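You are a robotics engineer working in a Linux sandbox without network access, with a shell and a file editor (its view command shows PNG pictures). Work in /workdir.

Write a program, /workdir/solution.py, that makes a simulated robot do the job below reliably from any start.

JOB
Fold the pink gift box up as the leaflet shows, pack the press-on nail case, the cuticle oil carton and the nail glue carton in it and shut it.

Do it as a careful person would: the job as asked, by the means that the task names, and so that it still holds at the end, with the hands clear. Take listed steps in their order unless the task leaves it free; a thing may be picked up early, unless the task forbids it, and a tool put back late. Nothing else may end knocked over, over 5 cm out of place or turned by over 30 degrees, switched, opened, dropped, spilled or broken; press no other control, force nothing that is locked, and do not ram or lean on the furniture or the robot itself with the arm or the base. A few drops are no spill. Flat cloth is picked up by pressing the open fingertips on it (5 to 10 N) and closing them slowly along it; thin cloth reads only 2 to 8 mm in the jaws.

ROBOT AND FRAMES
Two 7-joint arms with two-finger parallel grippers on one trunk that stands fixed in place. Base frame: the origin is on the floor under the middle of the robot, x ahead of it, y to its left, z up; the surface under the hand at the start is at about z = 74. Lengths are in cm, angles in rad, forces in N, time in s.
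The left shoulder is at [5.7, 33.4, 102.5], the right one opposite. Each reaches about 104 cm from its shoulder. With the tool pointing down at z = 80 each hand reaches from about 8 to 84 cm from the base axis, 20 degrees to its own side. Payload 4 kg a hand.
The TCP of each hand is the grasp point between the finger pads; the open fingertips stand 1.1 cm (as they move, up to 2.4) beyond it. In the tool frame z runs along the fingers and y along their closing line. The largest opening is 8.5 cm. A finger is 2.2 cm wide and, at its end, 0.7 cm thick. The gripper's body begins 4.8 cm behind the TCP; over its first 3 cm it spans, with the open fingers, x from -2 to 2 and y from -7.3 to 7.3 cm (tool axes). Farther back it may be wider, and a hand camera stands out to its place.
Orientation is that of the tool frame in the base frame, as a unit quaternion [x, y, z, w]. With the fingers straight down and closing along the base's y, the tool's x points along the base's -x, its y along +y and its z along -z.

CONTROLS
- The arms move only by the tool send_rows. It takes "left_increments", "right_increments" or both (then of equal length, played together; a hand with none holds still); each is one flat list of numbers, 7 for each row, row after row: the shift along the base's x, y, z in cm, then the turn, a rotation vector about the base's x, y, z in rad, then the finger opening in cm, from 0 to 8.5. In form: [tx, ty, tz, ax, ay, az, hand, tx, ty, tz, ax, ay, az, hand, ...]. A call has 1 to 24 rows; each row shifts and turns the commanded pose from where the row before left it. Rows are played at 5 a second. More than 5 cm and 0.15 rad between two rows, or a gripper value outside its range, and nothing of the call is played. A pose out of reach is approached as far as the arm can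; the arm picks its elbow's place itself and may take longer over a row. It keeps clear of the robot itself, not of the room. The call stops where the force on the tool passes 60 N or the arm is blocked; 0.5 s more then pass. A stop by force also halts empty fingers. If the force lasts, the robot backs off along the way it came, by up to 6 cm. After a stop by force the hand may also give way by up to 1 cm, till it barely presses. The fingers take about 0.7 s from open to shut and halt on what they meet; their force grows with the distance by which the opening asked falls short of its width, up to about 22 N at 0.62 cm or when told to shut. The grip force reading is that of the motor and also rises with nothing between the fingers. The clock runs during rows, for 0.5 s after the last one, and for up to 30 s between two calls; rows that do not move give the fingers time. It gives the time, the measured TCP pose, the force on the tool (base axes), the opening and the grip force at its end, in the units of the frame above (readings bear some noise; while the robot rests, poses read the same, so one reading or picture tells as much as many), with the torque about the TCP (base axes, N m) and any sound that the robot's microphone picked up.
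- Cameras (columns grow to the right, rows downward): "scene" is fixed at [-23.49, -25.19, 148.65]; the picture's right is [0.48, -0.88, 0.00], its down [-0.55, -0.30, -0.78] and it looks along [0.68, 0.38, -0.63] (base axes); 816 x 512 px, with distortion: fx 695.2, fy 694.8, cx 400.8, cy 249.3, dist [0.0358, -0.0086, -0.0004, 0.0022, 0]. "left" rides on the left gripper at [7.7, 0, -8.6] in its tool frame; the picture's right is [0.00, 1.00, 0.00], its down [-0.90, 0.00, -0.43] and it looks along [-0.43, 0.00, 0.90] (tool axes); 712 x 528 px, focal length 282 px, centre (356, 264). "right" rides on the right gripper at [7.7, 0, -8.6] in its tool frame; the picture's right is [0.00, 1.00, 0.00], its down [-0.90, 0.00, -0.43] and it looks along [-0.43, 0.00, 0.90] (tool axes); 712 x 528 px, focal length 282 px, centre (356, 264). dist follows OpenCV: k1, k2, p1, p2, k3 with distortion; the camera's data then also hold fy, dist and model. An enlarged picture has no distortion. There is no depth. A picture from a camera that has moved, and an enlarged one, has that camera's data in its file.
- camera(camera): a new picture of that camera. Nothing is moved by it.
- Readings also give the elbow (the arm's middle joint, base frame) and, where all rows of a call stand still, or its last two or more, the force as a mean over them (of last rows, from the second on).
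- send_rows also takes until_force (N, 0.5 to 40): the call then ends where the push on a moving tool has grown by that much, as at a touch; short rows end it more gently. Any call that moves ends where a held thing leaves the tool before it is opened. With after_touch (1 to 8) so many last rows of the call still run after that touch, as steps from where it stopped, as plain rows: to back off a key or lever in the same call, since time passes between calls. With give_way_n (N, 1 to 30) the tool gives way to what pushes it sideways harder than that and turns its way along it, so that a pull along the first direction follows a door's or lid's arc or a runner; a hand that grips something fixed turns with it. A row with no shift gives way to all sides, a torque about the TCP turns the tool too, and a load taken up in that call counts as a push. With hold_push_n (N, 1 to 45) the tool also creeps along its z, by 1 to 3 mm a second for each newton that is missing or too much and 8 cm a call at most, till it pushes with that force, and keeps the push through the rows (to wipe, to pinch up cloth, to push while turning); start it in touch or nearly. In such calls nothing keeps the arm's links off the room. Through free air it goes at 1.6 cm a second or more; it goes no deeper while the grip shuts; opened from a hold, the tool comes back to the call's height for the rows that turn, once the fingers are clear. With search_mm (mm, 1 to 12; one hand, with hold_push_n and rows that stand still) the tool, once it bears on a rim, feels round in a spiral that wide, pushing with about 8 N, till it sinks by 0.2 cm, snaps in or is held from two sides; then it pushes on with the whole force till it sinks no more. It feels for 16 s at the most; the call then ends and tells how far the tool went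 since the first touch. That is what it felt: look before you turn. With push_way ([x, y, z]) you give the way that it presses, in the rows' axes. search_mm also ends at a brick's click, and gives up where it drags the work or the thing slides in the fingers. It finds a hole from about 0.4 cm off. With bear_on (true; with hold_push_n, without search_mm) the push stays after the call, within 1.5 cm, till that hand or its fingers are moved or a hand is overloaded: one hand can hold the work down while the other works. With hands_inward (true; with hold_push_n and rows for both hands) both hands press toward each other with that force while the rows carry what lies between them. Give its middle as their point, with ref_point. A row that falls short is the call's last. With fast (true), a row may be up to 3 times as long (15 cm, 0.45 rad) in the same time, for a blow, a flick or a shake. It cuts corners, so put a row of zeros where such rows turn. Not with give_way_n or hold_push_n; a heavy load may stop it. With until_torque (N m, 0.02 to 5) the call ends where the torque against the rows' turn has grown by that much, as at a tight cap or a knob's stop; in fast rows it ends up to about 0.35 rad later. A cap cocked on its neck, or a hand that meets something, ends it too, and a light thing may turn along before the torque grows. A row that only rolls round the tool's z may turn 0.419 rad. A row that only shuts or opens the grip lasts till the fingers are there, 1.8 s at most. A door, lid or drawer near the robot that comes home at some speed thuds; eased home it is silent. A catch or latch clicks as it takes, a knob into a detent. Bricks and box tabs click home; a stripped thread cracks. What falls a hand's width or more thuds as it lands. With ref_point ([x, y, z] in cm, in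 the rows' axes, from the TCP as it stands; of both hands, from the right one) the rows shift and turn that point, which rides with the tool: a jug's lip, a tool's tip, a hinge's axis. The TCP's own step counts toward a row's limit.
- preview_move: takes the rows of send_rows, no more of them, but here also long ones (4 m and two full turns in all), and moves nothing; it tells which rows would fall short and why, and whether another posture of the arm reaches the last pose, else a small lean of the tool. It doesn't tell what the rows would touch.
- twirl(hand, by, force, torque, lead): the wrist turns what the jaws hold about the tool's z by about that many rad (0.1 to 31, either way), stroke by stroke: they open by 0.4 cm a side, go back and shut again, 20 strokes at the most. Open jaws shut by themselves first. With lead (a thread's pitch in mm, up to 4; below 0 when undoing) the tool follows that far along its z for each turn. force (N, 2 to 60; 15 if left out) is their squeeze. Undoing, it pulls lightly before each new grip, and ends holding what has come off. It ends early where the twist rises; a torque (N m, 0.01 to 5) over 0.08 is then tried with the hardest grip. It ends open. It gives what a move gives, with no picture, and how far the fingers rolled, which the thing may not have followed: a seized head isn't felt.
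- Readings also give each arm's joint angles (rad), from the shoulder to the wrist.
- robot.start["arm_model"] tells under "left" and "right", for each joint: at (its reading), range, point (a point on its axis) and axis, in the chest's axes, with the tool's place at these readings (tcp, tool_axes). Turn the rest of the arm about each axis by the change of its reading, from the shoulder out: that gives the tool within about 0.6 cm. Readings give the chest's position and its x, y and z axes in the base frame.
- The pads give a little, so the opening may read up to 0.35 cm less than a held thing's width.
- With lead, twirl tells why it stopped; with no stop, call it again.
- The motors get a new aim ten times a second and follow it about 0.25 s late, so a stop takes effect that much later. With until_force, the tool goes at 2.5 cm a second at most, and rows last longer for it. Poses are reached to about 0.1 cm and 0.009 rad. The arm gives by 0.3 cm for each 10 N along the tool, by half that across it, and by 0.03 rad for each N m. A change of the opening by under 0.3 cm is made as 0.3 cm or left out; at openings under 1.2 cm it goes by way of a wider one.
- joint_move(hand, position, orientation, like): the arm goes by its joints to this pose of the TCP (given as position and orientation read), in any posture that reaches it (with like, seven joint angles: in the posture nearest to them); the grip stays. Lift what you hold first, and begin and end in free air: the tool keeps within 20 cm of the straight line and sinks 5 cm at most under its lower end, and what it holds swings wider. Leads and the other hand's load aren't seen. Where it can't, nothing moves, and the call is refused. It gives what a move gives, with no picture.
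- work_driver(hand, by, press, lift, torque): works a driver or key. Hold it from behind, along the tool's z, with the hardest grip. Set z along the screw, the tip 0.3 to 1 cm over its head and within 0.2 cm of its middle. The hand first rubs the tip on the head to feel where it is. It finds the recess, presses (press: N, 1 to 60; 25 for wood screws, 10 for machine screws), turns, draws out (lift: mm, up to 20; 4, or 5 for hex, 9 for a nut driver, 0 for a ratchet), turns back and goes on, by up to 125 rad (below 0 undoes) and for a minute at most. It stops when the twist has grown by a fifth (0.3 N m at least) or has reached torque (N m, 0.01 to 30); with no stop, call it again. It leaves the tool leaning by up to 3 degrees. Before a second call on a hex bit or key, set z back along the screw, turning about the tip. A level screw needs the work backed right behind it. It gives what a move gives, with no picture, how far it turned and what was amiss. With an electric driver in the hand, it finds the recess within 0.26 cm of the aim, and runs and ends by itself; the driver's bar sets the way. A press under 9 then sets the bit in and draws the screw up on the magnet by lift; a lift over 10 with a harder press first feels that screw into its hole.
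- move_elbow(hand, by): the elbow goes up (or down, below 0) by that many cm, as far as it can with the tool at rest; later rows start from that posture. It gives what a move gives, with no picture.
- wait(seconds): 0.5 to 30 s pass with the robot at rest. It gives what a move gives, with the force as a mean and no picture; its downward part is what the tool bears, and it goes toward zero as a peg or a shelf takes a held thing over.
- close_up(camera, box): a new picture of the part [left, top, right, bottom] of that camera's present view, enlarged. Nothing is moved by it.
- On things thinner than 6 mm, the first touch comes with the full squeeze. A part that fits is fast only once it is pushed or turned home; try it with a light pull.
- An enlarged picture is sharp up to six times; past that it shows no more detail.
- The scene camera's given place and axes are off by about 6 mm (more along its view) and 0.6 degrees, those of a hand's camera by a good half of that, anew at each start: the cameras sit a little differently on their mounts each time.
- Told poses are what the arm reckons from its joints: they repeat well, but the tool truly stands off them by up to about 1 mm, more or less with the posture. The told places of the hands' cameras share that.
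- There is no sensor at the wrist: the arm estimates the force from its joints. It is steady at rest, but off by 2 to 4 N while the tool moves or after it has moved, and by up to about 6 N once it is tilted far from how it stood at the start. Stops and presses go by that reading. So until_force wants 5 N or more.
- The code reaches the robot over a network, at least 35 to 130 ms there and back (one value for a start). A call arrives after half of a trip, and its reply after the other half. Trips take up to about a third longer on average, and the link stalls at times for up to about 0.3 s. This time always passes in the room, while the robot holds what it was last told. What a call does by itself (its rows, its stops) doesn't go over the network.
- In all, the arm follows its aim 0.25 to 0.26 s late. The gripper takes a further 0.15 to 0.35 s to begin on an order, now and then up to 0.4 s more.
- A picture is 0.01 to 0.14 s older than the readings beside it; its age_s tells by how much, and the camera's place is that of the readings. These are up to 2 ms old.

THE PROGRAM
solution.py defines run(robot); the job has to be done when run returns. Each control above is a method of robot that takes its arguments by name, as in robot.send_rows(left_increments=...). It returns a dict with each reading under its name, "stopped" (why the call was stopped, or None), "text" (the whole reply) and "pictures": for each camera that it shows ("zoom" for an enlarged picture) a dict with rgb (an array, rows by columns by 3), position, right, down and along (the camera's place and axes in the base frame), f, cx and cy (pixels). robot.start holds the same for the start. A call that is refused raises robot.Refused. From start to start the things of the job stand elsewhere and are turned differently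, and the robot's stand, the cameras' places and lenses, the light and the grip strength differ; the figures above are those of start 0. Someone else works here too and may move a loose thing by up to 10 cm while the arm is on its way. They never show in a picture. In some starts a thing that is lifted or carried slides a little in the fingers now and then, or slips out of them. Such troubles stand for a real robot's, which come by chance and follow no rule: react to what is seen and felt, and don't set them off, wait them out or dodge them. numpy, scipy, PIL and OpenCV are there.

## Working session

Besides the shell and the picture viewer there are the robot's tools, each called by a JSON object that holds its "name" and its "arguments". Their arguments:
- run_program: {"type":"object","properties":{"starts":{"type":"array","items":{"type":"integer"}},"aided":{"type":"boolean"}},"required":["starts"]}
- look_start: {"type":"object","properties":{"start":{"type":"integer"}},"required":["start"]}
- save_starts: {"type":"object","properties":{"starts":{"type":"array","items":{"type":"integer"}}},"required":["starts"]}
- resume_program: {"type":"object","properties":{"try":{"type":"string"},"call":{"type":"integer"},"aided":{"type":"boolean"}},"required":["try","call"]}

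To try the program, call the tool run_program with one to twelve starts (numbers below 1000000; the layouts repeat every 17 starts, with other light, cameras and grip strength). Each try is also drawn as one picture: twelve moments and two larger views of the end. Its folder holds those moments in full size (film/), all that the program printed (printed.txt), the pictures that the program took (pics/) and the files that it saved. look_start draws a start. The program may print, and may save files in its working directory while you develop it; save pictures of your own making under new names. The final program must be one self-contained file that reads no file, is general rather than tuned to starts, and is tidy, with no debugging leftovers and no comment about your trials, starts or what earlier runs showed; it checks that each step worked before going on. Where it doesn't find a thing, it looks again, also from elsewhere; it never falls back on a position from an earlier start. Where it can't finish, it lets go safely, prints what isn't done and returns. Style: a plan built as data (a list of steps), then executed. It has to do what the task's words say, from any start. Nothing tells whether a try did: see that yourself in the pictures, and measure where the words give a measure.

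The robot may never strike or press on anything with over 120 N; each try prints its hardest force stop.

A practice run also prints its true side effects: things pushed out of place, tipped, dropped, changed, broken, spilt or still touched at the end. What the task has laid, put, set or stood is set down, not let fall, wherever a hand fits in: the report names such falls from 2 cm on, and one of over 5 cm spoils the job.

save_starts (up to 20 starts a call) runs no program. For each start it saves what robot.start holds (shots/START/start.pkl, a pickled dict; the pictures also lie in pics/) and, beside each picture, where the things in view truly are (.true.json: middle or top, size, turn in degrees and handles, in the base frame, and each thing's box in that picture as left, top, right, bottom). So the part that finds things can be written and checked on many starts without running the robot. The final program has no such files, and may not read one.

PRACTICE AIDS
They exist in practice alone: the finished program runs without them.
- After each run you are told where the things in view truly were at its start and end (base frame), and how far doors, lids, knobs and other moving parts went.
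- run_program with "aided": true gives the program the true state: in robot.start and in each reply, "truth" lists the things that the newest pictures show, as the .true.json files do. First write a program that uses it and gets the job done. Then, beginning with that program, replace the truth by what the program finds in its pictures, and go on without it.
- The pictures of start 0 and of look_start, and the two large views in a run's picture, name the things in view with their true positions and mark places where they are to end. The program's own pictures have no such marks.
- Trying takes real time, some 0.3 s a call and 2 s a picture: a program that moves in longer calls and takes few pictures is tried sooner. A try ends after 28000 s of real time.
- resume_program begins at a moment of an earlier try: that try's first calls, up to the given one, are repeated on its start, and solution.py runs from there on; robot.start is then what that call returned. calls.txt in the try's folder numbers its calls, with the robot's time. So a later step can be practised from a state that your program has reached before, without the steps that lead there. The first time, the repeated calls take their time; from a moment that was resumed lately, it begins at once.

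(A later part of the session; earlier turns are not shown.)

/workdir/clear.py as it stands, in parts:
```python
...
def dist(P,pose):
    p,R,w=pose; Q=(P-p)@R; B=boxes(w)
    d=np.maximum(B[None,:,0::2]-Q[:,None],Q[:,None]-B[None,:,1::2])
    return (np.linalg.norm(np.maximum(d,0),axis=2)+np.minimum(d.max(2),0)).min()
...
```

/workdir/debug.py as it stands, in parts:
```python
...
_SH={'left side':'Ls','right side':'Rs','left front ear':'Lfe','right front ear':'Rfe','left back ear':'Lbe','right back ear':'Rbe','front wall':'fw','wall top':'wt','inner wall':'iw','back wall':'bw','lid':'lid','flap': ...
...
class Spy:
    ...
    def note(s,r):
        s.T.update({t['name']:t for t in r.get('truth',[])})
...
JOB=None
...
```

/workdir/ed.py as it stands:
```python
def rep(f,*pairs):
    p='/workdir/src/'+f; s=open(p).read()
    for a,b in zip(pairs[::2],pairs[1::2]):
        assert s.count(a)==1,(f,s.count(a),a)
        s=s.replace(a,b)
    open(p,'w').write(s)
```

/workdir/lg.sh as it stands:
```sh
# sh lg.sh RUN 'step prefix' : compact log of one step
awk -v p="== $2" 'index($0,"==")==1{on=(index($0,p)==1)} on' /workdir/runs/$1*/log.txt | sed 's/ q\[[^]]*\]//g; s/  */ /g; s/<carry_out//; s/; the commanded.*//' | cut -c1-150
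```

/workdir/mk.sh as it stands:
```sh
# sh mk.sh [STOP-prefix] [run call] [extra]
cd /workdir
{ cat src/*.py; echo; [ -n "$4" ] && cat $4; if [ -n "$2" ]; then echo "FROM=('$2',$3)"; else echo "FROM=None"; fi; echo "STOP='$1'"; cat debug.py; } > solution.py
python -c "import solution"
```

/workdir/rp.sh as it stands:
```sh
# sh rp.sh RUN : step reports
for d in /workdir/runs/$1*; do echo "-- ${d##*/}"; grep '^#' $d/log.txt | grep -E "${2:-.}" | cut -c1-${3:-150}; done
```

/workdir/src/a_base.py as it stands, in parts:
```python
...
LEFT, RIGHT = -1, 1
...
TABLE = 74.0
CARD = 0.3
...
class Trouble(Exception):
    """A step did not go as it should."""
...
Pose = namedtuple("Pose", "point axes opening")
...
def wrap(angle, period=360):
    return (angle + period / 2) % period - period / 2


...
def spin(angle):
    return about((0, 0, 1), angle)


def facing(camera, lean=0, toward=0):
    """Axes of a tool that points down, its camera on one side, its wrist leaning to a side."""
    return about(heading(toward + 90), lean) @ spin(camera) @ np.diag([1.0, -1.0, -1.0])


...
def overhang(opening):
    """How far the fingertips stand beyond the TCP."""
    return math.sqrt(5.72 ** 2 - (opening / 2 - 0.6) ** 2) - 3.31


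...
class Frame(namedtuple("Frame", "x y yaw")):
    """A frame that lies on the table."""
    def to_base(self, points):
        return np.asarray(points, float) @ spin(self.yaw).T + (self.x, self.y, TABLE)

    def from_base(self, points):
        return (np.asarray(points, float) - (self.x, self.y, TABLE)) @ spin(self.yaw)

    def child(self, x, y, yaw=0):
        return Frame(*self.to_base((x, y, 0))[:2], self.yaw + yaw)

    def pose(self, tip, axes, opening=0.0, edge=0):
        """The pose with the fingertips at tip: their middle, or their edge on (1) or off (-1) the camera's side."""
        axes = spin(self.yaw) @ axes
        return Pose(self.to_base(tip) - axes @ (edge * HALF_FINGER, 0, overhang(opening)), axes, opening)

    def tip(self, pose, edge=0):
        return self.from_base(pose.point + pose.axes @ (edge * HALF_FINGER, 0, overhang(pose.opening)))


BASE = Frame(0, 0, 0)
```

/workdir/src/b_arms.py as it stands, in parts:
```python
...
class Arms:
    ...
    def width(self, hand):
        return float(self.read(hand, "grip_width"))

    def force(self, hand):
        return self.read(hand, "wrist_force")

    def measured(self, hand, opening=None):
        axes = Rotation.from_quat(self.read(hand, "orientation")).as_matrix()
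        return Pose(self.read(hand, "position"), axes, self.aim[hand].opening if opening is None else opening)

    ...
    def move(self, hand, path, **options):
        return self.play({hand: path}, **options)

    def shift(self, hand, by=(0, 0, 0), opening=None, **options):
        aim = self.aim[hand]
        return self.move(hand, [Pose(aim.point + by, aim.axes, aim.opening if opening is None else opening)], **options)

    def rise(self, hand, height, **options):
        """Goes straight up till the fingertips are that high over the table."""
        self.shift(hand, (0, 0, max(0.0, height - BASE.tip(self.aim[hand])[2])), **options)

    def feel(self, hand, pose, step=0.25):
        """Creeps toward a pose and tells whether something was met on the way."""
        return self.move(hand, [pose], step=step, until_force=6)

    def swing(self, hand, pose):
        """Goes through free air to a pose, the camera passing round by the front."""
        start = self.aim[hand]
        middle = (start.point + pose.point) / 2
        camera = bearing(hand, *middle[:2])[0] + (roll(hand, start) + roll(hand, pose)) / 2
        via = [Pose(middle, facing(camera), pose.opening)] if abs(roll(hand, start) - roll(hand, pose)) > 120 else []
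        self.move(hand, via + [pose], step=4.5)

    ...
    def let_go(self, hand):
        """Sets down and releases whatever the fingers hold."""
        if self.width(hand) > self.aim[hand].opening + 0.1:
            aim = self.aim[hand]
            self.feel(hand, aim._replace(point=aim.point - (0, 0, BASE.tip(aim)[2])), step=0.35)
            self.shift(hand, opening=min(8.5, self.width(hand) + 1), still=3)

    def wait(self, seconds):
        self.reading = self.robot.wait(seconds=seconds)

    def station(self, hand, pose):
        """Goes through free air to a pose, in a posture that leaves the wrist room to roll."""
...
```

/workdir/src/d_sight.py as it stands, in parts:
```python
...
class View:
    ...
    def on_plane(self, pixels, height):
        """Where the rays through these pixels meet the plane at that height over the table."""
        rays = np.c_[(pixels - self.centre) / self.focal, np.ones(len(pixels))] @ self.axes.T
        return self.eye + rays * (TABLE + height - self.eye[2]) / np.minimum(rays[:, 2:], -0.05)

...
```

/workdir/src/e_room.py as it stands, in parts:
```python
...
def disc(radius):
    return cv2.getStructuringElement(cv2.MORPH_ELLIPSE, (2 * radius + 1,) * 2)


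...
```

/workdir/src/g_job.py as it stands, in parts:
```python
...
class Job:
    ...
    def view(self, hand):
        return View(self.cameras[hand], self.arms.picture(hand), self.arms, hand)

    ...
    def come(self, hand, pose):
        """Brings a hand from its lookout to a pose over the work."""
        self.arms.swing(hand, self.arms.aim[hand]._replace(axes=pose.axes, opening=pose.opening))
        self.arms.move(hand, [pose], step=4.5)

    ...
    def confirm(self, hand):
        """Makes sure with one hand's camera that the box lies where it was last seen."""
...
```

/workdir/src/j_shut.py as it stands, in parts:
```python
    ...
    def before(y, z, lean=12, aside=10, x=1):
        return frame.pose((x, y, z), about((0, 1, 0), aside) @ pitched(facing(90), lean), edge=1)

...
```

```bash
cd /workdir && cat > src/i_pack.py <<'E'
# ---------------------------------------------------------------- packing

Thing = namedtuple("Thing", "name length width height slot hue levels pink")
BOARD = 0.8
SLOT_Y = 0.3
MISFIT = 1.8
THINGS = [
    Thing("press-on nail case", 8.8, 4.8, 1.7, -3.9, "darkness", np.arange(0.4, 0.76, 0.04), 0.1),
    Thing("cuticle oil carton", 8.4, 2.2, 2.0, 1.0, "yellowness", (0.15, 0.22), 0),
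    Thing("nail glue carton", 7.0, 2.8, 1.7, 4.9, "greenness", (0.15, 0.22), 0),
]


def spot(view, thing, bottom):
    """The frame of a thing that lies at this height, with y along its length, and how far its size is off."""
    best = None, math.inf
    for level in thing.levels:
        mask = cv2.morphologyEx(np.uint8(view.seen & (getattr(view, thing.hue) > level)), cv2.MORPH_CLOSE, disc(2))
        for contour in cv2.findContours(mask, cv2.RETR_LIST, cv2.CHAIN_APPROX_SIMPLE)[0]:
            hull = cv2.convexHull(contour)[:, 0]
            if cv2.contourArea(hull) < 150 or view.pink[cv2.fillConvexPoly(0 * mask, hull, 1) > 0].mean() < thing.pink:
                continue
            area, shared = cv2.intersectConvexConvex(
                *(np.float32(view.on_plane(hull, bottom + height)[:, :2]) for height in (0, thing.height)))
            if area > 0:
                (x, y), (across, along), yaw = cv2.minAreaRect(shared)
                misfit = abs(max(across, along) - thing.length) + abs(min(across, along) - thing.width)
                misfit += 2 * (1 - area / (across * along))
                if misfit < best[1] and 15 < x < 75 and abs(y) < 48:
                    best = Frame(x, y, yaw + 90 * (across > along)), misfit
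    return best


def in_box(job, thing):
    """The frame of a thing that the lookouts last showed in the box, or None."""
    frame, misfit = min((spot(view, thing, CARD) for view in job.views), key=lambda found: found[1])
    if misfit < MISFIT and np.all(np.abs(job.box.frame.from_base(frame.to_base((0, 0, 0)))[:2]) < (8, 6)):
        return frame
    return None


def find(job, thing):
    """Looks over the table from one place after another till the thing is seen."""
    for x, y in (42, -16), (42, -28), (42, -5), (52, -14), (32, -14):
        job.arms.station(RIGHT, BASE.pose((x, y, 24), facing(90, 8, -90)))
        frame, misfit = spot(job.view(RIGHT), thing, BOARD)
        if misfit < MISFIT:
            return frame
    raise Trouble(f"the {thing.name} is not to be seen")


def pick(job, thing):
    """Takes a thing across its width. Returns how far below the TCP its bottom then is."""
    arms, frame = job.arms, in_box(job, thing) or find(job, thing)

    def at(height, opening, back=0.0):
        ahead = frame.child(0, 0, wrap(frame.yaw + 75, 180) - 75 - frame.yaw)
        return ahead.pose((0, -back, height), facing(90), thing.width)._replace(opening=opening)

    wide = thing.width + 1.5
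    for _ in range(3):
        arms.swing(RIGHT, at(13, wide, 1.5))
        before, (frame, misfit) = frame, spot(job.view(RIGHT), thing, BOARD)
        if misfit > MISFIT:
            raise Trouble(f"the {thing.name} has moved")
        if math.dist(before[:2], frame[:2]) < 1.5:
            break
    arms.move(RIGHT, [at(7, wide), at(5.5, wide)])
    arms.feel(RIGHT, at(-1, wide), step=0.4)
    support = BASE.tip(arms.measured(RIGHT))[2]
    if support > BOARD + 0.5:
        raise Trouble(f"the fingers do not get round the {thing.name}")
    arms.move(RIGHT, [at(support + 0.55, wide)])
    arms.shift(RIGHT, opening=thing.width - 0.45, still=4)
    if not arms.holds(RIGHT):
        raise Trouble(f"the {thing.name} is not between the fingers")
    return overhang(thing.width) + 0.55


def pack(job, thing):
    """Carries a thing low over the table and the side wall and sets it down in the box."""
    arms, depth = job.arms, pick(job, thing)

    def at(x, bottom, y=0.0):
        point = job.box.frame.to_base((x, SLOT_Y + y, bottom + depth))
        return Pose(point, spin(job.box.frame.yaw) @ facing(90), arms.aim[RIGHT].opening)

    def carry(path):
        arms.move(RIGHT, path, step=2.5)
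        if not arms.holds(RIGHT):
            raise Trouble(f"the {thing.name} has slipped from the fingers")

    x, y, _ = job.box.frame.from_base(arms.aim[RIGHT].point)
    height = 3.7 if x > 14 else 5.3
    carry([arms.aim[RIGHT]._replace(point=np.r_[arms.aim[RIGHT].point[:2], TABLE + height + depth])])
    if x > 8:
        carry([at(14, height)])
        job.confirm(LEFT)
        carry([at(12.5, 5.3)])
    for y in 0, -1.1, 1.1:
        carry([at(thing.slot, 5.3, y)])
        arms.feel(RIGHT, at(thing.slot, -0.5, y), step=0.4)
        if BASE.tip(arms.measured(RIGHT))[2] < 3.2:
            arms.shift(RIGHT, (0, 0, 0.1), opening=thing.width + 0.45, still=3)
            return
        arms.rise(RIGHT, 5.8)
    raise Trouble(f"the {thing.name} does not go into the box")


def is_packed(job, thing):
    frame = in_box(job, thing)
    if frame is None:
        return False
    corners = job.box.frame.from_base(frame.to_base(
        [(x * thing.width / 2, y * thing.length / 2, 0) for x in (-1, 1) for y in (-1, 1)]))
    return np.all(np.abs(corners[:, :2] - (thing.slot, SLOT_Y)) < (thing.width / 2 + 1, 5.6))


E
python - <<'E'
from ed import rep
rep('b_arms.py','''    def force(self, hand):
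''','''    def holds(self, hand):
        return self.width(hand) > self.aim[hand].opening + 0.1

    def force(self, hand):
''','''        if self.width(hand) > self.aim[hand].opening + 0.1:
''','''        if self.holds(hand):
''')
E
grep -n "arms.force\|\.force(" src/*.py; sh mk.sh
```

```text
(no output)
```

{"name": "run_program", "arguments": {"starts": [1030,2051,3072,4093,5115,6136], "aided": true}}

```text
start 1030: the program ran to its end; ended at 1119 s after 516 calls; force stops 0; side effects: none; picture: runs/067_start1030/film.png
truly, at the start (base frame, cm): pink gift box middle [42.5, 5.5, 74.1], turned -71.0 degrees; press-on nail case middle [37.1, -17.9, 75.6], turned -4.0 degrees; pink gift box inside top [42.6, 5.6, 74.3], turned -71.0 degrees; cuticle oil carton middle [45.1, -18.5, 75.8], turned -94.0 degrees; nail glue carton middle [51.9, -19.0, 75.6], turned -94.0 degrees; order board middle [44.3, -18.4, 74.4], turned -94.0 degrees; pink gift box left side middle [39.1, 15.3, 74.1], turned to 0.0 degrees (shut 90.0, open 0.0); pink gift box left back ear middle [46.9, 17.9, 74.1], turned to 0.0 degrees (shut 90.0, open 0.0); pink gift box back wall middle [50.3, 8.2, 74.1], turned to -0.0 degrees (shut 90.0, open 0.0); pink gift box left lid wing middle [55.0, 19.6, 74.1], turned to 0.0 degrees (shut 90.0, open 0.0); pink gift box left front ear middle [31.1, 12.5, 74.1], turned to -0.0 degrees (shut 90.0, open 0.0); pink gift box lid middle [57.7, 10.7, 74.1], turned to -0.0 degrees (shut 90.0, open 0.0); pink gift box front wall middle [34.6, 2.8, 74.1], turned to -0.0 degrees (shut 90.0, open 0.0); pink gift box wall top middle [32.2, 2.0, 74.1], turned to -0.0 degrees (shut 90.0, open 0.0); pink gift box right side middle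 [45.8, -4.3, 74.1], turned to 0.0 degrees (shut 90.0, open 0.0); pink gift box right back ear middle [53.6, -1.5, 74.1], turned to 0.0 degrees (shut 90.0, open 0.0)
truly, at the end (base frame, cm): pink gift box middle [40.6, 4.0, 74.1], turned -86.0 degrees; pink gift box inside top [40.8, 4.1, 74.3], turned -86.0 degrees; pink gift box right lid wing middle [41.7, -3.5, 76.5], turned to 93.1 degrees (shut 90.0, open 0.0); pink gift box right side middle [41.2, -4.1, 76.3], turned to 89.8 degrees (shut 90.0, open 0.0); pink gift box left lid wing middle [40.5, 11.7, 76.5], turned to 93.9 degrees (shut 90.0, open 0.0); pink gift box left side middle [40.0, 12.2, 76.3], turned to 89.8 degrees (shut 90.0, open 0.0); pink gift box wall top middle [34.8, 3.6, 78.5], turned to 79.9 degrees (shut 90.0, open 0.0); pink gift box lid middle [41.3, 4.1, 78.1], turned to 96.0 degrees (shut 90.0, open 0.0); order board middle [44.3, -18.4, 74.4], turned -94.0 degrees; pink gift box back wall middle [46.8, 4.5, 76.3], turned to 87.3 degrees (shut 90.0, open 0.0); pink gift box inner wall middle [35.1, 3.6, 76.4], turned to 99.6 degrees (shut 90.0, open 0.0); pink gift box front wall middle [34.4, 3.6, 76.3], turned to 89.5 degrees (shut 90.0, open 0.0); pink gift box lid flap middle [35.6, 3.7, 76.1], turned to 82.8 degrees (shut 90.0, open 0.0); gift box leaflet middle [72.3, 42.9, 87.3], turned -95.0 degrees
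truly, parts that move: pink gift box left side turns from 90 (shut) to 0 (open) degrees: 0 at the start, 0 to 160 on the way, 89.8 at the end; pink gift box left back ear turns from 90 (shut) to 0 (open) degrees: 0 at the start, -76.1 to 147.2 on the way, 89.4 at the end; pink gift box back wall turns from 90 (shut) to 0 (open) degrees: -0 at the start, -0.4 to 90.7 on the way, 87.3 at the end; pink gift box left lid wing turns from 90 (shut) to 0 (open) degrees: 0 at the start, 0 to 164.2 on the way, 93.9 at the end; pink gift box left front ear turns from 90 (shut) to 0 (open) degrees: -0 at the start, -76.2 to 147.1 on the way, 89.6 at the end; pink gift box lid turns from 90 (shut) to 0 (open) degrees: -0 at the start, -0.2 to 96.2 on the way, 96 at the end; pink gift box front wall turns from 90 (shut) to 0 (open) degrees: -0 at the start, -0.1 to 90.7 on the way, 89.5 at the end; pink gift box wall top turns from 90 (shut) to 0 (open) degrees: -0 at the start, -0 to 80.8 on the way, 79.9 at the end
raising the left side: not done yet
locking the front wall: not done yet
locking the front wall: not done yet
#298 locking the front wall: Ls=92/91 Rs=89/90 Lfe=90/84 Rfe=90/84 Lbe=82/85 fw=89/88 wt=81/90 iw=98/87 err[-0.07  0.07]-0 @46,7,-85 g((2.8), 214) F(33, 265) 290:click, click
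#516 shutting the lid: Lbe=89/85 Rbe=89/90 iw=100/87 bw=87/87 lid=96/92 flap=83/52 err[0.03 0.07]-0 @41,4,-86 g((1.8), 501) F(28, 498)
The box is folded, packed and shut.
calls 516 t 1119 real 649

start 2051: the program ran to its end; ended at 903 s after 414 calls; force stops 0; side effects: none; picture: runs/067_start2051/film.png
truly, at the start (base frame, cm): pink gift box middle [37.3, 3.8, 74.1], turned -98.0 degrees; press-on nail case middle [46.6, -30.1, 75.6], turned 156.0 degrees; pink gift box inside top [37.5, 3.8, 74.3], turned -98.0 degrees; cuticle oil carton middle [39.3, -26.8, 75.8], turned 66.0 degrees; nail glue carton middle [33.1, -24.0, 75.6], turned 66.0 degrees; order board middle [40.0, -27.1, 74.4], turned 66.0 degrees; pink gift box left back ear middle [46.9, 12.9, 74.1], turned to 0.0 degrees (shut 90.0, open 0.0); pink gift box back wall middle [45.5, 2.7, 74.1], turned to -0.0 degrees (shut 90.0, open 0.0); pink gift box left side middle [38.7, 14.0, 74.1], turned to 0.0 degrees (shut 90.0, open 0.0); pink gift box left lid wing middle [54.8, 10.7, 74.1], turned to 0.0 degrees (shut 90.0, open 0.0); pink gift box lid middle [53.3, 1.6, 74.1], turned to -0.0 degrees (shut 90.0, open 0.0); pink gift box left front ear middle [30.3, 15.2, 74.1], turned to -0.0 degrees (shut 90.0, open 0.0); pink gift box front wall middle [29.0, 5.0, 74.1], turned to -0.0 degrees (shut 90.0, open 0.0); pink gift box right back ear middle [44.0, -7.5, 74.1], turned to 0.0 degrees (shut 90.0, open 0.0); pink gift box lid flap middle [60.5, 0.5, 74.1], turned to 0.0 degrees (shut 90.0, open 0.0); pink gift box right side middle [35.8, -6.4, 74.1], turned to 0.0 degrees (shut 90.0, open 0.0)
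truly, at the end (base frame, cm): pink gift box middle [38.8, -4.7, 74.1], turned -80.0 degrees; pink gift box inside top [38.9, -4.7, 74.3], turned -80.0 degrees; pink gift box right lid wing middle [40.6, -12.2, 76.5], turned to 92.5 degrees (shut 90.0, open 0.0); pink gift box right side middle [40.1, -12.8, 76.3], turned to 89.8 degrees (shut 90.0, open 0.0); pink gift box left lid wing middle [38.0, 2.9, 76.5], turned to 92.8 degrees (shut 90.0, open 0.0); pink gift box left side middle [37.4, 3.3, 76.3], turned to 89.8 degrees (shut 90.0, open 0.0); pink gift box wall top middle [33.0, -5.7, 78.5], turned to 79.3 degrees (shut 90.0, open 0.0); pink gift box lid middle [39.5, -4.6, 78.1], turned to 96.0 degrees (shut 90.0, open 0.0); order board middle [40.0, -27.1, 74.4], turned 66.0 degrees; pink gift box back wall middle [44.9, -3.7, 76.3], turned to 87.3 degrees (shut 90.0, open 0.0); pink gift box inner wall middle [33.4, -5.6, 76.5], turned to 99.6 degrees (shut 90.0, open 0.0); pink gift box front wall middle [32.7, -5.8, 76.3], turned to 89.4 degrees (shut 90.0, open 0.0); pink gift box lid flap middle [33.8, -5.6, 76.1], turned to 83.5 degrees (shut 90.0, open 0.0); gift box leaflet middle [63.7, 37.9, 87.3], turned -74.0 degrees
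truly, parts that move: pink gift box left back ear turns from 90 (shut) to 0 (open) degrees: 0 at the start, -72.8 to 147.3 on the way, 89.3 at the end; pink gift box back wall turns from 90 (shut) to 0 (open) degrees: -0 at the start, -0.1 to 90.7 on the way, 87.3 at the end; pink gift box left side turns from 90 (shut) to 0 (open) degrees: 0 at the start, 0 to 159 on the way, 89.8 at the end; pink gift box left lid wing turns from 90 (shut) to 0 (open) degrees: 0 at the start, 0 to 162.2 on the way, 92.8 at the end; pink gift box lid turns from 90 (shut) to 0 (open) degrees: -0 at the start, -0.2 to 96.2 on the way, 96 at the end; pink gift box left front ear turns from 90 (shut) to 0 (open) degrees: -0 at the start, -72.9 to 148.4 on the way, 89.6 at the end; pink gift box front wall turns from 90 (shut) to 0 (open) degrees: -0 at the start, -0.1 to 90.7 on the way, 89.4 at the end; pink gift box right back ear turns from 90 (shut) to 0 (open) degrees: 0 at the start, -73.6 to 147.1 on the way, 89.3 at the end
#192 locking the front wall: Ls=91/89 Rs=89/90 Lfe=90/85 Rfe=90/83 fw=89/88 wt=80/70 iw=99/87 err[ 0.07 -0.15]0 @55,-5,-96 g((3.0), 185) F(31, 159) 184:click, click
setting the tray down: a pose was out of reach
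#414 shutting the lid: Lbe=89/84 Rbe=89/88 bw=87/87 lid=96/92 flap=84/88 err[ 0.11 -0.21]1 @39,-5,-81 g((1.7), 399) F(28, 396)
The box is folded, packed and shut.
calls 414 t 903 real 531

start 3072: the program ran to its end; ended at 918 s after 415 calls; force stops 0; side effects: none; picture: runs/067_start3072/film.png
truly, at the start (base frame, cm): pink gift box middle [45.9, 14.9, 74.1], turned -111.0 degrees; press-on nail case middle [44.9, -30.3, 75.6], turned 66.0 degrees; pink gift box inside top [46.0, 14.8, 74.3], turned -111.0 degrees; cuticle oil carton middle [48.2, -23.0, 75.8], turned -24.0 degrees; nail glue carton middle [51.0, -16.8, 75.6], turned -24.0 degrees; order board middle [47.9, -23.8, 74.4], turned -24.0 degrees; pink gift box right side middle [42.1, 5.2, 74.1], turned to 0.0 degrees (shut 90.0, open 0.0); pink gift box right back ear middle [49.8, 2.3, 74.1], turned to 0.0 degrees (shut 90.0, open 0.0); pink gift box back wall middle [53.6, 11.8, 74.1], turned to -0.0 degrees (shut 90.0, open 0.0); pink gift box front wall middle [38.1, 17.9, 74.1], turned to -0.0 degrees (shut 90.0, open 0.0); pink gift box right front ear middle [34.2, 8.4, 74.1], turned to -0.0 degrees (shut 90.0, open 0.0); pink gift box wall top middle [35.8, 18.8, 74.1], turned to -0.0 degrees (shut 90.0, open 0.0); pink gift box inner wall middle [33.5, 19.7, 74.1], turned to -0.0 degrees (shut 90.0, open 0.0); pink gift box left side middle [49.6, 24.5, 74.1], turned to 0.0 degrees (shut 90.0, open 0.0); pink gift box right lid wing middle [57.8, 0.3, 74.1], turned to 0.0 degrees (shut 90.0, open 0.0); pink gift box lid middle [60.9, 9.0, 74.1], turned to -0.0 degrees (shut 90.0, open 0.0)
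truly, at the end (base frame, cm): pink gift box middle [42.8, 13.2, 74.1], turned -85.0 degrees; pink gift box inside top [43.0, 13.2, 74.3], turned -85.0 degrees; pink gift box right lid wing middle [44.0, 5.6, 76.5], turned to 90.6 degrees (shut 90.0, open 0.0); pink gift box right side middle [43.5, 5.1, 76.3], turned to 89.8 degrees (shut 90.0, open 0.0); pink gift box left lid wing middle [42.7, 20.9, 76.5], turned to 92.0 degrees (shut 90.0, open 0.0); pink gift box left side middle [42.1, 21.3, 76.3], turned to 90.1 degrees (shut 90.0, open 0.0); pink gift box lid middle [43.5, 13.3, 78.1], turned to 96.0 degrees (shut 90.0, open 0.0); pink gift box wall top middle [37.0, 12.7, 78.5], turned to 81.9 degrees (shut 90.0, open 0.0); pink gift box back wall middle [49.0, 13.7, 76.3], turned to 87.3 degrees (shut 90.0, open 0.0); pink gift box inner wall middle [37.3, 12.7, 76.4], turned to 97.7 degrees (shut 90.0, open 0.0); pink gift box lid flap middle [37.8, 12.8, 76.1], turned to 82.8 degrees (shut 90.0, open 0.0); pink gift box front wall middle [36.6, 12.7, 76.3], turned to 89.4 degrees (shut 90.0, open 0.0); order board middle [47.9, -23.8, 74.4], turned -24.0 degrees; gift box leaflet middle [74.8, 46.7, 87.3], turned -79.0 degrees
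truly, parts that move: pink gift box right side turns from 90 (shut) to 0 (open) degrees: 0 at the start, 0 to 158.4 on the way, 89.8 at the end; pink gift box right back ear turns from 90 (shut) to 0 (open) degrees: 0 at the start, -70.9 to 147.1 on the way, 89.3 at the end; pink gift box back wall turns from 90 (shut) to 0 (open) degrees: -0 at the start, -0.8 to 90.6 on the way, 87.3 at the end; pink gift box front wall turns from 90 (shut) to 0 (open) degrees: -0 at the start, -0 to 90.7 on the way, 89.4 at the end; pink gift box right front ear turns from 90 (shut) to 0 (open) degrees: -0 at the start, -70.9 to 146.7 on the way, 89.6 at the end; pink gift box wall top turns from 90 (shut) to 0 (open) degrees: -0 at the start, -0 to 83.1 on the way, 81.9 at the end; pink gift box inner wall turns from 90 (shut) to 0 (open) degrees: -0 at the start, -0 to 124.2 on the way, 97.7 at the end; pink gift box left side turns from 90 (shut) to 0 (open) degrees: 0 at the start, 0 to 159.3 on the way, 90.1 at the end
#195 locking the front wall: Ls=91/90 Rs=89/90 Lfe=90/83 Rfe=90/84 fw=89/88 wt=82/91 iw=97/87 err[-0.01 -0.01]0 @47,15,-86 g((2.9), 188) F(30, 160) 187:click, click
#415 shutting the lid: Lbe=89/86 Rbe=89/86 bw=87/84 lid=96/175 flap=83/88 err[-0.06  0.02]0 @43,13,-85 g((1.9), 399) F(27, 397)
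The box is folded, packed and shut.
calls 415 t 918 real 515

start 4093: the program ran to its end; ended at 908 s after 414 calls; force stops 0; side effects: none; picture: runs/067_start4093/film.png
truly, at the start (base frame, cm): pink gift box middle [50.5, 16.4, 74.1], turned -102.0 degrees; press-on nail case middle [43.4, -4.7, 75.6], turned -97.0 degrees; pink gift box inside top [50.7, 16.4, 74.3], turned -102.0 degrees; cuticle oil carton middle [42.4, -12.6, 75.8], turned 173.0 degrees; nail glue carton middle [41.5, -19.4, 75.6], turned 173.0 degrees; order board middle [42.5, -11.8, 74.4], turned 173.0 degrees; pink gift box left side middle [52.6, 26.5, 74.1], turned to 0.0 degrees (shut 90.0, open 0.0); pink gift box left front ear middle [44.2, 28.2, 74.1], turned to -0.0 degrees (shut 90.0, open 0.0); pink gift box front wall middle [42.4, 18.1, 74.1], turned to -0.0 degrees (shut 90.0, open 0.0); pink gift box wall top middle [39.9, 18.6, 74.1], turned to -0.0 degrees (shut 90.0, open 0.0); pink gift box right back ear middle [56.5, 4.7, 74.1], turned to 0.0 degrees (shut 90.0, open 0.0); pink gift box left back ear middle [60.7, 24.8, 74.1], turned to 0.0 degrees (shut 90.0, open 0.0); pink gift box inner wall middle [37.5, 19.1, 74.1], turned to -0.0 degrees (shut 90.0, open 0.0); pink gift box right side middle [48.4, 6.3, 74.1], turned to 0.0 degrees (shut 90.0, open 0.0); pink gift box back wall middle [58.7, 14.7, 74.1], turned to -0.0 degrees (shut 90.0, open 0.0); pink gift box right lid wing middle [64.7, 4.0, 74.1], turned to 0.0 degrees (shut 90.0, open 0.0)
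truly, at the end (base frame, cm): pink gift box middle [45.0, 15.0, 74.1], turned -85.0 degrees; pink gift box inside top [45.2, 15.0, 74.3], turned -85.0 degrees; pink gift box right lid wing middle [46.2, 7.4, 76.5], turned to 91.5 degrees (shut 90.0, open 0.0); pink gift box right side middle [45.7, 6.8, 76.3], turned to 89.8 degrees (shut 90.0, open 0.0); pink gift box left lid wing middle [44.9, 22.6, 76.5], turned to 94.4 degrees (shut 90.0, open 0.0); pink gift box left side middle [44.3, 23.1, 76.3], turned to 89.9 degrees (shut 90.0, open 0.0); pink gift box lid middle [45.7, 15.0, 78.1], turned to 95.9 degrees (shut 90.0, open 0.0); pink gift box wall top middle [39.2, 14.4, 78.5], turned to 78.3 degrees (shut 90.0, open 0.0); pink gift box back wall middle [51.2, 15.5, 76.3], turned to 87.3 degrees (shut 90.0, open 0.0); pink gift box inner wall middle [39.6, 14.5, 76.5], turned to 100.6 degrees (shut 90.0, open 0.0); pink gift box lid flap middle [40.0, 14.5, 76.1], turned to 83.6 degrees (shut 90.0, open 0.0); pink gift box front wall middle [38.9, 14.4, 76.3], turned to 89.5 degrees (shut 90.0, open 0.0); order board middle [42.5, -11.8, 74.4], turned 173.0 degrees; gift box leaflet middle [75.5, 54.3, 87.3], turned -90.0 degrees
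truly, parts that move: pink gift box left side turns from 90 (shut) to 0 (open) degrees: 0 at the start, 0 to 159.5 on the way, 89.9 at the end; pink gift box left front ear turns from 90 (shut) to 0 (open) degrees: -0 at the start, -74.4 to 145.6 on the way, 89.6 at the end; pink gift box front wall turns from 90 (shut) to 0 (open) degrees: -0 at the start, -0 to 90.7 on the way, 89.5 at the end; pink gift box wall top turns from 90 (shut) to 0 (open) degrees: -0 at the start, -0 to 79.8 on the way, 78.3 at the end; pink gift box right back ear turns from 90 (shut) to 0 (open) degrees: 0 at the start, -68.4 to 148.5 on the way, 89.3 at the end; pink gift box left back ear turns from 90 (shut) to 0 (open) degrees: 0 at the start, -74.4 to 147.3 on the way, 89.3 at the end; pink gift box inner wall turns from 90 (shut) to 0 (open) degrees: -0 at the start, -0 to 131.6 on the way, 100.6 at the end; pink gift box right side turns from 90 (shut) to 0 (open) degrees: 0 at the start, 0 to 157.7 on the way, 89.8 at the end
#196 locking the front wall: Lfe=90/84 Rfe=90/85 fw=89/88 wt=80/93 iw=99/87 err[-0.16  0.03]0 @53,16,-87 g((3.0), 189) F(32, 162) 188:click, click
#414 shutting the lid: Lbe=89/85 Rbe=89/87 wt=78/93 iw=101/87 bw=87/86 lid=96/92 flap=84/88 err[-0.22  0.01]-0 @45,15,-85 g((2.1), 398) F(28, 385)
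The box is folded, packed and shut.
calls 414 t 908 real 506

start 5115: the program ran to its end; ended at 908 s after 415 calls; force stops 0; side effects: none; picture: runs/067_start5115/film.png
truly, at the start (base frame, cm): pink gift box middle [44.6, 23.1, 74.1], turned -93.0 degrees; press-on nail case middle [45.9, -9.3, 75.6], turned -129.0 degrees; pink gift box inside top [44.8, 23.1, 74.3], turned -93.0 degrees; cuticle oil carton middle [40.9, -15.5, 75.8], turned 141.0 degrees; nail glue carton middle [36.7, -20.8, 75.6], turned 141.0 degrees; order board middle [41.4, -14.9, 74.4], turned 141.0 degrees; pink gift box front wall middle [36.3, 23.5, 74.1], turned to -0.0 degrees (shut 90.0, open 0.0); pink gift box wall top middle [33.8, 23.6, 74.1], turned to -0.0 degrees (shut 90.0, open 0.0); pink gift box right side middle [44.1, 12.8, 74.1], turned to 0.0 degrees (shut 90.0, open 0.0); pink gift box right front ear middle [35.6, 13.2, 74.1], turned to -0.0 degrees (shut 90.0, open 0.0); pink gift box inner wall middle [31.3, 23.8, 74.1], turned to -0.0 degrees (shut 90.0, open 0.0); pink gift box back wall middle [52.9, 22.7, 74.1], turned to -0.0 degrees (shut 90.0, open 0.0); pink gift box left side middle [45.1, 33.4, 74.1], turned to 0.0 degrees (shut 90.0, open 0.0); pink gift box right back ear middle [52.3, 12.4, 74.1], turned to 0.0 degrees (shut 90.0, open 0.0); pink gift box left front ear middle [36.6, 33.8, 74.1], turned to -0.0 degrees (shut 90.0, open 0.0); pink gift box left back ear middle [53.3, 33.0, 74.1], turned to 0.0 degrees (shut 90.0, open 0.0)
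truly, at the end (base frame, cm): pink gift box middle [44.8, 14.0, 74.1], turned -84.0 degrees; pink gift box inside top [45.0, 14.0, 74.3], turned -84.0 degrees; pink gift box right lid wing middle [46.1, 6.5, 76.5], turned to 91.2 degrees (shut 90.0, open 0.0); pink gift box right side middle [45.6, 5.9, 76.3], turned to 89.8 degrees (shut 90.0, open 0.0); pink gift box left lid wing middle [44.6, 21.6, 76.5], turned to 93.7 degrees (shut 90.0, open 0.0); pink gift box left side middle [44.0, 22.1, 76.3], turned to 89.8 degrees (shut 90.0, open 0.0); pink gift box lid middle [45.5, 14.1, 78.1], turned to 96.0 degrees (shut 90.0, open 0.0); pink gift box wall top middle [39.0, 13.5, 78.5], turned to 79.5 degrees (shut 90.0, open 0.0); pink gift box back wall middle [51.0, 14.6, 76.3], turned to 87.3 degrees (shut 90.0, open 0.0); pink gift box inner wall middle [39.4, 13.5, 76.5], turned to 99.4 degrees (shut 90.0, open 0.0); pink gift box front wall middle [38.7, 13.4, 76.3], turned to 89.4 degrees (shut 90.0, open 0.0); pink gift box lid flap middle [39.8, 13.5, 76.1], turned to 83.5 degrees (shut 90.0, open 0.0); order board middle [41.4, -14.9, 74.4], turned 141.0 degrees; gift box leaflet middle [70.4, 54.8, 87.3], turned -89.0 degrees
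truly, parts that move: pink gift box front wall turns from 90 (shut) to 0 (open) degrees: -0 at the start, -0 to 90.7 on the way, 89.4 at the end; pink gift box wall top turns from 90 (shut) to 0 (open) degrees: -0 at the start, -0 to 80.7 on the way, 79.5 at the end; pink gift box right side turns from 90 (shut) to 0 (open) degrees: 0 at the start, 0 to 157.8 on the way, 89.8 at the end; pink gift box right front ear turns from 90 (shut) to 0 (open) degrees: -0 at the start, -68.8 to 149.7 on the way, 89.6 at the end; pink gift box inner wall turns from 90 (shut) to 0 (open) degrees: -0 at the start, -0 to 130.4 on the way, 99.4 at the end; pink gift box back wall turns from 90 (shut) to 0 (open) degrees: -0 at the start, -0.2 to 90.6 on the way, 87.3 at the end; pink gift box left side turns from 90 (shut) to 0 (open) degrees: 0 at the start, 0 to 159.6 on the way, 89.8 at the end; pink gift box right back ear turns from 90 (shut) to 0 (open) degrees: 0 at the start, -68.8 to 147.3 on the way, 89.3 at the end
#197 locking the front wall: Lfe=90/85 Rfe=90/86 fw=89/88 wt=81/93 iw=98/87 err[-0.14 -0.15]0 @47,17,-86 g((3.0), 190) F(31, 161) 189:click, click
#415 shutting the lid: Lbe=89/86 Rbe=89/85 bw=87/86 lid=96/93 flap=84/88 err[-0.18 -0.13]0 @45,14,-84 g((1.9), 399) F(27, 386)
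The box is folded, packed and shut.
calls 415 t 908 real 517

start 6136: the program ran to its end; ended at 1057 s after 463 calls; force stops 0; side effects: none; picture: runs/067_start6136/film.png
truly, at the start (base frame, cm): pink gift box middle [52.1, 24.0, 74.1], turned -118.0 degrees; press-on nail case middle [60.0, -2.9, 75.6], turned -134.0 degrees; pink gift box inside top [52.2, 24.0, 74.3], turned -118.0 degrees; cuticle oil carton middle [54.4, -8.7, 75.8], turned 136.0 degrees; nail glue carton middle [49.7, -13.5, 75.6], turned 136.0 degrees; pink gift box wall top middle [42.5, 29.1, 74.1], turned to -0.0 degrees (shut 90.0, open 0.0); pink gift box front wall middle [44.7, 28.0, 74.1], turned to -0.0 degrees (shut 90.0, open 0.0); pink gift box inner wall middle [40.4, 30.3, 74.1], turned to -0.0 degrees (shut 90.0, open 0.0); pink gift box left front ear middle [49.4, 37.1, 74.1], turned to -0.0 degrees (shut 90.0, open 0.0); pink gift box left side middle [56.9, 33.1, 74.1], turned to 0.0 degrees (shut 90.0, open 0.0); pink gift box right front ear middle [39.7, 19.0, 74.1], turned to -0.0 degrees (shut 90.0, open 0.0); order board middle [55.0, -8.1, 74.4], turned 136.0 degrees; pink gift box right side middle [47.2, 14.9, 74.1], turned to 0.0 degrees (shut 90.0, open 0.0); pink gift box back wall middle [59.4, 20.1, 74.1], turned to -0.0 degrees (shut 90.0, open 0.0); pink gift box left back ear middle [64.2, 29.2, 74.1], turned to 0.0 degrees (shut 90.0, open 0.0); pink gift box right back ear middle [54.5, 11.1, 74.1], turned to 0.0 degrees (shut 90.0, open 0.0)
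truly, at the end (base frame, cm): pink gift box middle [43.6, 17.3, 74.1], turned -85.0 degrees; pink gift box inside top [43.7, 17.3, 74.3], turned -85.0 degrees; pink gift box right lid wing middle [44.7, 9.7, 76.5], turned to 93.0 degrees (shut 90.0, open 0.0); pink gift box right side middle [44.2, 9.2, 76.3], turned to 90.0 degrees (shut 90.0, open 0.0); pink gift box left lid wing middle [43.4, 24.9, 76.5], turned to 93.0 degrees (shut 90.0, open 0.0); pink gift box left side middle [42.9, 25.4, 76.3], turned to 90.1 degrees (shut 90.0, open 0.0); pink gift box wall top middle [37.7, 16.8, 78.4], turned to 91.2 degrees (shut 90.0, open 0.0); pink gift box lid middle [44.3, 17.3, 78.1], turned to 95.9 degrees (shut 90.0, open 0.0); pink gift box back wall middle [49.8, 17.8, 76.3], turned to 87.3 degrees (shut 90.0, open 0.0); pink gift box inner wall middle [38.1, 16.8, 76.3], turned to 88.8 degrees (shut 90.0, open 0.0); pink gift box front wall middle [37.4, 16.8, 76.3], turned to 89.4 degrees (shut 90.0, open 0.0); pink gift box lid flap middle [38.5, 16.9, 76.1], turned to 82.4 degrees (shut 90.0, open 0.0); order board middle [55.0, -8.1, 74.4], turned 136.0 degrees; gift box leaflet middle [82.9, 55.7, 87.3], turned -107.0 degrees
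truly, parts that move: pink gift box wall top turns from 90 (shut) to 0 (open) degrees: -0 at the start, -0.5 to 98.7 on the way, 91.2 at the end; pink gift box front wall turns from 90 (shut) to 0 (open) degrees: -0 at the start, -0 to 90.7 on the way, 89.4 at the end; pink gift box inner wall turns from 90 (shut) to 0 (open) degrees: -0 at the start, -0.5 to 109.4 on the way, 88.8 at the end; pink gift box left front ear turns from 90 (shut) to 0 (open) degrees: -0 at the start, -72 to 146.3 on the way, 89.6 at the end; pink gift box left side turns from 90 (shut) to 0 (open) degrees: 0 at the start, 0 to 158.8 on the way, 90.1 at the end; pink gift box right front ear turns from 90 (shut) to 0 (open) degrees: -0 at the start, -69.4 to 146.5 on the way, 89.5 at the end; pink gift box right side turns from 90 (shut) to 0 (open) degrees: 0 at the start, 0 to 157.9 on the way, 90 at the end; pink gift box back wall turns from 90 (shut) to 0 (open) degrees: -0 at the start, -0.2 to 90.6 on the way, 87.3 at the end
raising the front wall: not done yet
#221 locking the front wall: Ls=91/90 Rs=90/90 Lfe=90/84 Rfe=90/83 fw=89/88 wt=86/89 iw=92/87 err[0.07 0.1 ]-0 @52,24,-86 g((3.1), 214) F(31, 187) 210:click, click
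folding the left wing: not done yet
#463 shutting the lid: Lbe=89/88 Rbe=89/86 wt=91/89 iw=89/87 bw=87/86 lid=96/92 flap=82/50 err[-0.02  0.17]0 @43,17,-85 g((2.0), 447) F(28, 434)
The box is folded, packed and shut.
calls 463 t 1056 real 613
```

```bash
cd /workdir && cat st.py; sh lg.sh 067_start5115 'locking' | tail -24; python st.py 067_start1030 'locking' 'fw wt iw';  python st.py 067_start1030 'raising the left' 'Ls'; python st.py 067_start1030 'raising the front' 'fw wt iw'; python st.py 067_start6136 'raising the front' 'fw wt iw'; python st.py 067_start6136 'folding the left wing' 'Lw'; sh rp.sh 067_start2051; cat exp.py
```

```text
import sys,pickle,glob
SH={'left side':'Ls','right side':'Rs','left front ear':'Lfe','right front ear':'Rfe','front wall':'fw','wall top':'wt','inner wall':'iw','back wall':'bw','lid':'lid','lid flap':'flap','left lid wing':'Lw','right lid wing':'Rw'}
for d in sorted(glob.glob('runs/'+sys.argv[1]+'*')):
    D=pickle.load(open(d+'/dbg.pkl','rb')); print('--',d)
    for v in D['views']:
        if v['step'].startswith(sys.argv[2]) and v['by']=='<listcomp>' or v['step'].startswith(sys.argv[2]) and v['by']=='recognise':
            if v['hand']==1: print(v['n'],' '.join(f"{s}{v['truth']['pink gift box '+k]['now']:.0f}" for k,s in SH.items() if 'pink gift box '+k in v['truth'] and (len(sys.argv)<4 or s in sys.argv[3].split())))
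173 lock_front_wall r[ 4.28 -5.18 2.58] F[ 1. -2. 2.] w1.96/7.6 gap6.5 stopped in row 3 (right hand): the held thing left the tool
174 lock_front_wall r[ 4.25 -5.1 2.62] F[-0. -3. 5.] w2.12/3.5 gap6.4 
175 lock_front_wall r[ 4.25 -5.4 2.61] F[-1. 0. 4.] w1.6/11.8 gap6.8 
176 shift<rise<lock_front_wall l[-1.14 2.69 7.09] F[-2. 1. 1.] w0.0/25.0 gap3.5 
177 lock_front_wall l[-4.31 -4.68 0.96] F[1. 1. 2.] w6.08/0.0 gap3.5 
178 lock_front_wall l[-4.22 -4.54 0.98] F[-1. 0. 1.] w3.76/0.1 gap3.4 
179 lock_front_wall l[-4.27 -5.02 0.97] F[-1. 0. 2.] w2.37/0.1 gap3.4 
180 lock_front_wall<run l[-4.29 -5.77 0.93] F[-1. 1. 1.] w0.92/31.4 r[ 4.24 -5.83 2.5 ] F[-1. -1. 5.] w0.92/27.5 gap3.4 
181 lock_front_wall r[ 4.21 -5.74 2.37] F[-1. -1. 2.] w3.0/0.1 gap3.3 
182 lock_front_wall r[ 4.25 -5.77 7.03] F[-1. -1. 1.] w3.0/0.1 gap5.8 
183 lock_front_wall r[ 4.1 -5.69 5.99] F[-1. -2. 1.] w0.0/24.7 gap4.9 
184 feel<lock_front_wall r[ 4.09 -5.65 5.38] F[-1. -2. 2.] w0.0/24.8 gap4.5 stopped in row 6 (right hand): the force on the tool changed by as much as
185 shift<lock_front_wall l[-4.3 -5.8 0.93] F[-1. -0. 1.] w1.33/2.4 gap4.5 
186 shift<lock_front_wall r[ 4.05 -5.46 5.18] F[ 3. -4. 22.] w0.0/21.1 gap4.4 
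187 shift<lock_front_wall l[-4.31 -5.82 0.92] F[-2. -1. 1.] w0.96/16.9 gap4.4 
188 wait<lock_front_wall<run l[-4.32 -5.79 0.92] F[-3. -0. 1.] w0.92/16.7 r[ 4.02 -5.41 5.18] F[ 2. -3. 21.] w0.0/20.8 gap4.3 
189 lock_front_wall l[-4.33 -4.72 0.96] F[1. 0. 2.] w6.01/0.0 gap4.6 ['heard: click, click']
190 shift<rise<retire l[-4.31 -4.68 10.12] F[ 0. -0. 1.] w6.01/0.0 gap3.0 
191 retire<withdraw l[-14.58 8.94 22.1 ] F[ 0. -1. 1.] w0.0/24.6 gap9.0 
192 station<retire<withdraw l[-14.51 8.79 22.02] F[-0. 0. 1.] w0.0/24.9 gap9.0 
193 shift<rise<retire r[ 4.12 -5.72 9.94] F[-2. -1. 2.] w0.0/25.1 gap9.0 
194 retire<withdraw r[12.22 5.84 22.13] F[-1. -1. 1.] w0.0/24.6 gap9.0 
195 station<retire<withdraw r[12.36 6.03 22. ] F[-1. -1. 3.] w0.0/24.8 gap9.0 
#197 locking the front wall: Lfe=90/85 Rfe=90/86 fw=89/88 wt=81/93 iw=98/87 err[-0.14 -0.15]0 @47,17,-86 g((3.0), 190) F(31, 161) 189:click, click
-- runs/067_start1030
221 fw52 wt40 iw79
259 fw52 wt40 iw79
298 fw89 wt81 iw98
-- runs/067_start1030
37 Ls6
61 Ls90
-- runs/067_start1030
178 fw39 wt6 iw32
-- runs/067_start6136
156 fw0 wt-0 iw-0
181 fw44 wt23 iw3
-- runs/067_start6136
281 Lw8
305 Lw94
-- 067_start2051
#13 survey: err[ 0.21 -0.14]1 @37,4,-99 g(9, 0) F(3, 11)
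#37 raising the left side: Ls=89/89 Lfe=-37/-36 Lbe=-37/-38 err[ 0.17 -0.14]1 @37,4,-99 g((2.5), 28) F(33, 18)
#53 making room for the tr: err[ 0.13 -0.16]1 @53,-5,-96 g(9, 0) F(9, 43)
#77 raising the right side: Rs=90/89 Rfe=-38/-37 Rbe=-38/-39 err[ 0.14 -0.16]1 @53,-5,-96 g((3.2), 68) F(33, 58)
#104 folding in the left ea: Lfe=86/85 Lbe=84/84 err[ 0.1  -0.09]0 @54,-5,-96 g((1.1), 91) F(32, 83)
#130 folding in the right e: Rfe=84/83 Rbe=84/88 err[ 0.17 -0.19]0 @54,-5,-96 g((1.1), 118) F(33, 109)
#154 raising the front wall: Rs=87/90 fw=41/39 wt=6/36 iw=31/0 err[ 0.05 -0.22]0 @55,-5,-95 g((3.9), 144) F(33, 135)
#192 locking the front wall: Ls=91/89 Rs=89/90 Lfe=90/85 Rfe=90/83 fw=89/88 wt=80/70 iw=99/87 err[ 0.07 -0.15]0 @55,-5,-96 g((3.0), 185) F(31, 159) 18
#208 making room for the li: err[ 0.18 -0.25]1 @38,-5,-81 g(9, 0) F(6, 198)
#228 creasing the back wall: Lbe=86/84 Rbe=86/88 bw=44/44 err0 @38,-5,-80 g((2.9), 218) F(32, 213)
#252 folding the left wing: Lw=93/93 err0 @39,-5,-80 g((2.4), 242) F(33, 233)
#276 folding the flap: flap=55/54 err1 @39,-5,-80 g((2.2), 267) F(32, 267)
#301 folding the right wing: Rw=93/93 err1 @39,-5,-80 g((2.1), 292) F(35, 282)
#313 setting the tray down: bw=42/43 err[ 0.25 -0.28]1 @39,-5,-81 g(9, 0) F(10, 306)
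#338 packing the press-on n: err[ 0.14 -0.19]1 item[-3.99 -0.03  1.1 ]-0 @39,-5,-81 g((4.7), 328) F(6, 321)
#360 packing the cuticle oi: err[ 0.13 -0.19]1 item[0.99 0.07 1.3 ]-0 @39,-5,-81 g((5.6), 353) F(2, 358)
#380 packing the nail glue : err[ 0.11 -0.19]1 item[4.91 0.05 1.1 ]1 @39,-5,-81 g(9, 0) F(2, 378)
#414 shutting the lid: Lbe=89/84 Rbe=89/88 bw=87/87 lid=96/92 flap=84/88 err[ 0.11 -0.21]1 @39,-5,-81 g((1.7), 399) F(28, 396)
_move=Arms.move
def pr():
    s=JOB.arms.robot; r=s.r.camera(camera='right'); s.note(r); F=JOB.box.frame; A=JOB.arms
    T=s.T; print(' '.join(f"{_SH[k]}{T['pink gift box '+k]['now']:.0f}" for k in ('front wall','wall top','inner wall','left side','right side')),f"R{np.round(F.tip(A.measured(RIGHT,A.width(RIGHT)))[1:],1)} w{A.width(RIGHT)} F{np.round(spin(-F.yaw)@A.force(RIGHT))[1:]}")
def move(self,hand,path,**o):
    if hand==RIGHT and o.get('step')==0.6:
        for i,p in enumerate(path):
            _move(self,hand,[p],**o)
            if len(path)==1 or len(path)-i<2: pr()
    else: return _move(self,hand,path,**o)
Arms.move=move
_rise=Arms.rise
ONCE=[0]
def rise(self,hand,height,**o):
    if hand==LEFT and height==7 and not ONCE[0]: ONCE[0]=1; raise Trouble('test abort')
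    return _rise(self,hand,height,**o)
Arms.rise=rise
```

```bash
cd /workdir && cat > exp.py <<'E'
def pr(tag=''):
    s=JOB.arms.robot; r=s.r.camera(camera='left'); s.note(r); F=JOB.box.frame; A=JOB.arms
    T=s.T; print(tag,' '.join(f"{_SH[k]}{T['pink gift box '+k]['now']:.1f}" for k in ('front wall','wall top','inner wall','left side','right side')),f"R{np.round(F.tip(A.measured(RIGHT,A.width(RIGHT)))[1:],2)} w{A.width(RIGHT)} F{np.round(spin(-F.yaw)@A.force(RIGHT))[1:]}")
def slide(job,*a):
    arms=job.arms; frame=job.box.frame
    pr('start')
    for y in (-5.75,-5.3):
        P=lambda z: frame.pose((0,y,z),facing(180,10,0))
        job.come(RIGHT,P(8)); arms.move(RIGHT,[P(6)]); arms.feel(RIGHT,P(3.5)); pr(f'touch {y}')
        for d in (0.6,0.5,0.4,0.3):
            arms.shift(RIGHT,(0,0,-d),still=3); pr(' press')
        arms.wait(3); pr(' waited')
        arms.rise(RIGHT,8); pr('released')
    raise SystemExit
E
sh mk.sh '' 067_start5115 197 exp.py; grep -n "^19[5-9]" runs/067_start5115/calls.txt | cut -c1-100
```

```text
195:195 447.3 s joint_move
196:196 447.3 s camera
197:197 447.4 s camera
198:198 451.1 s send_rows
199:199 454.1 s send_rows
```

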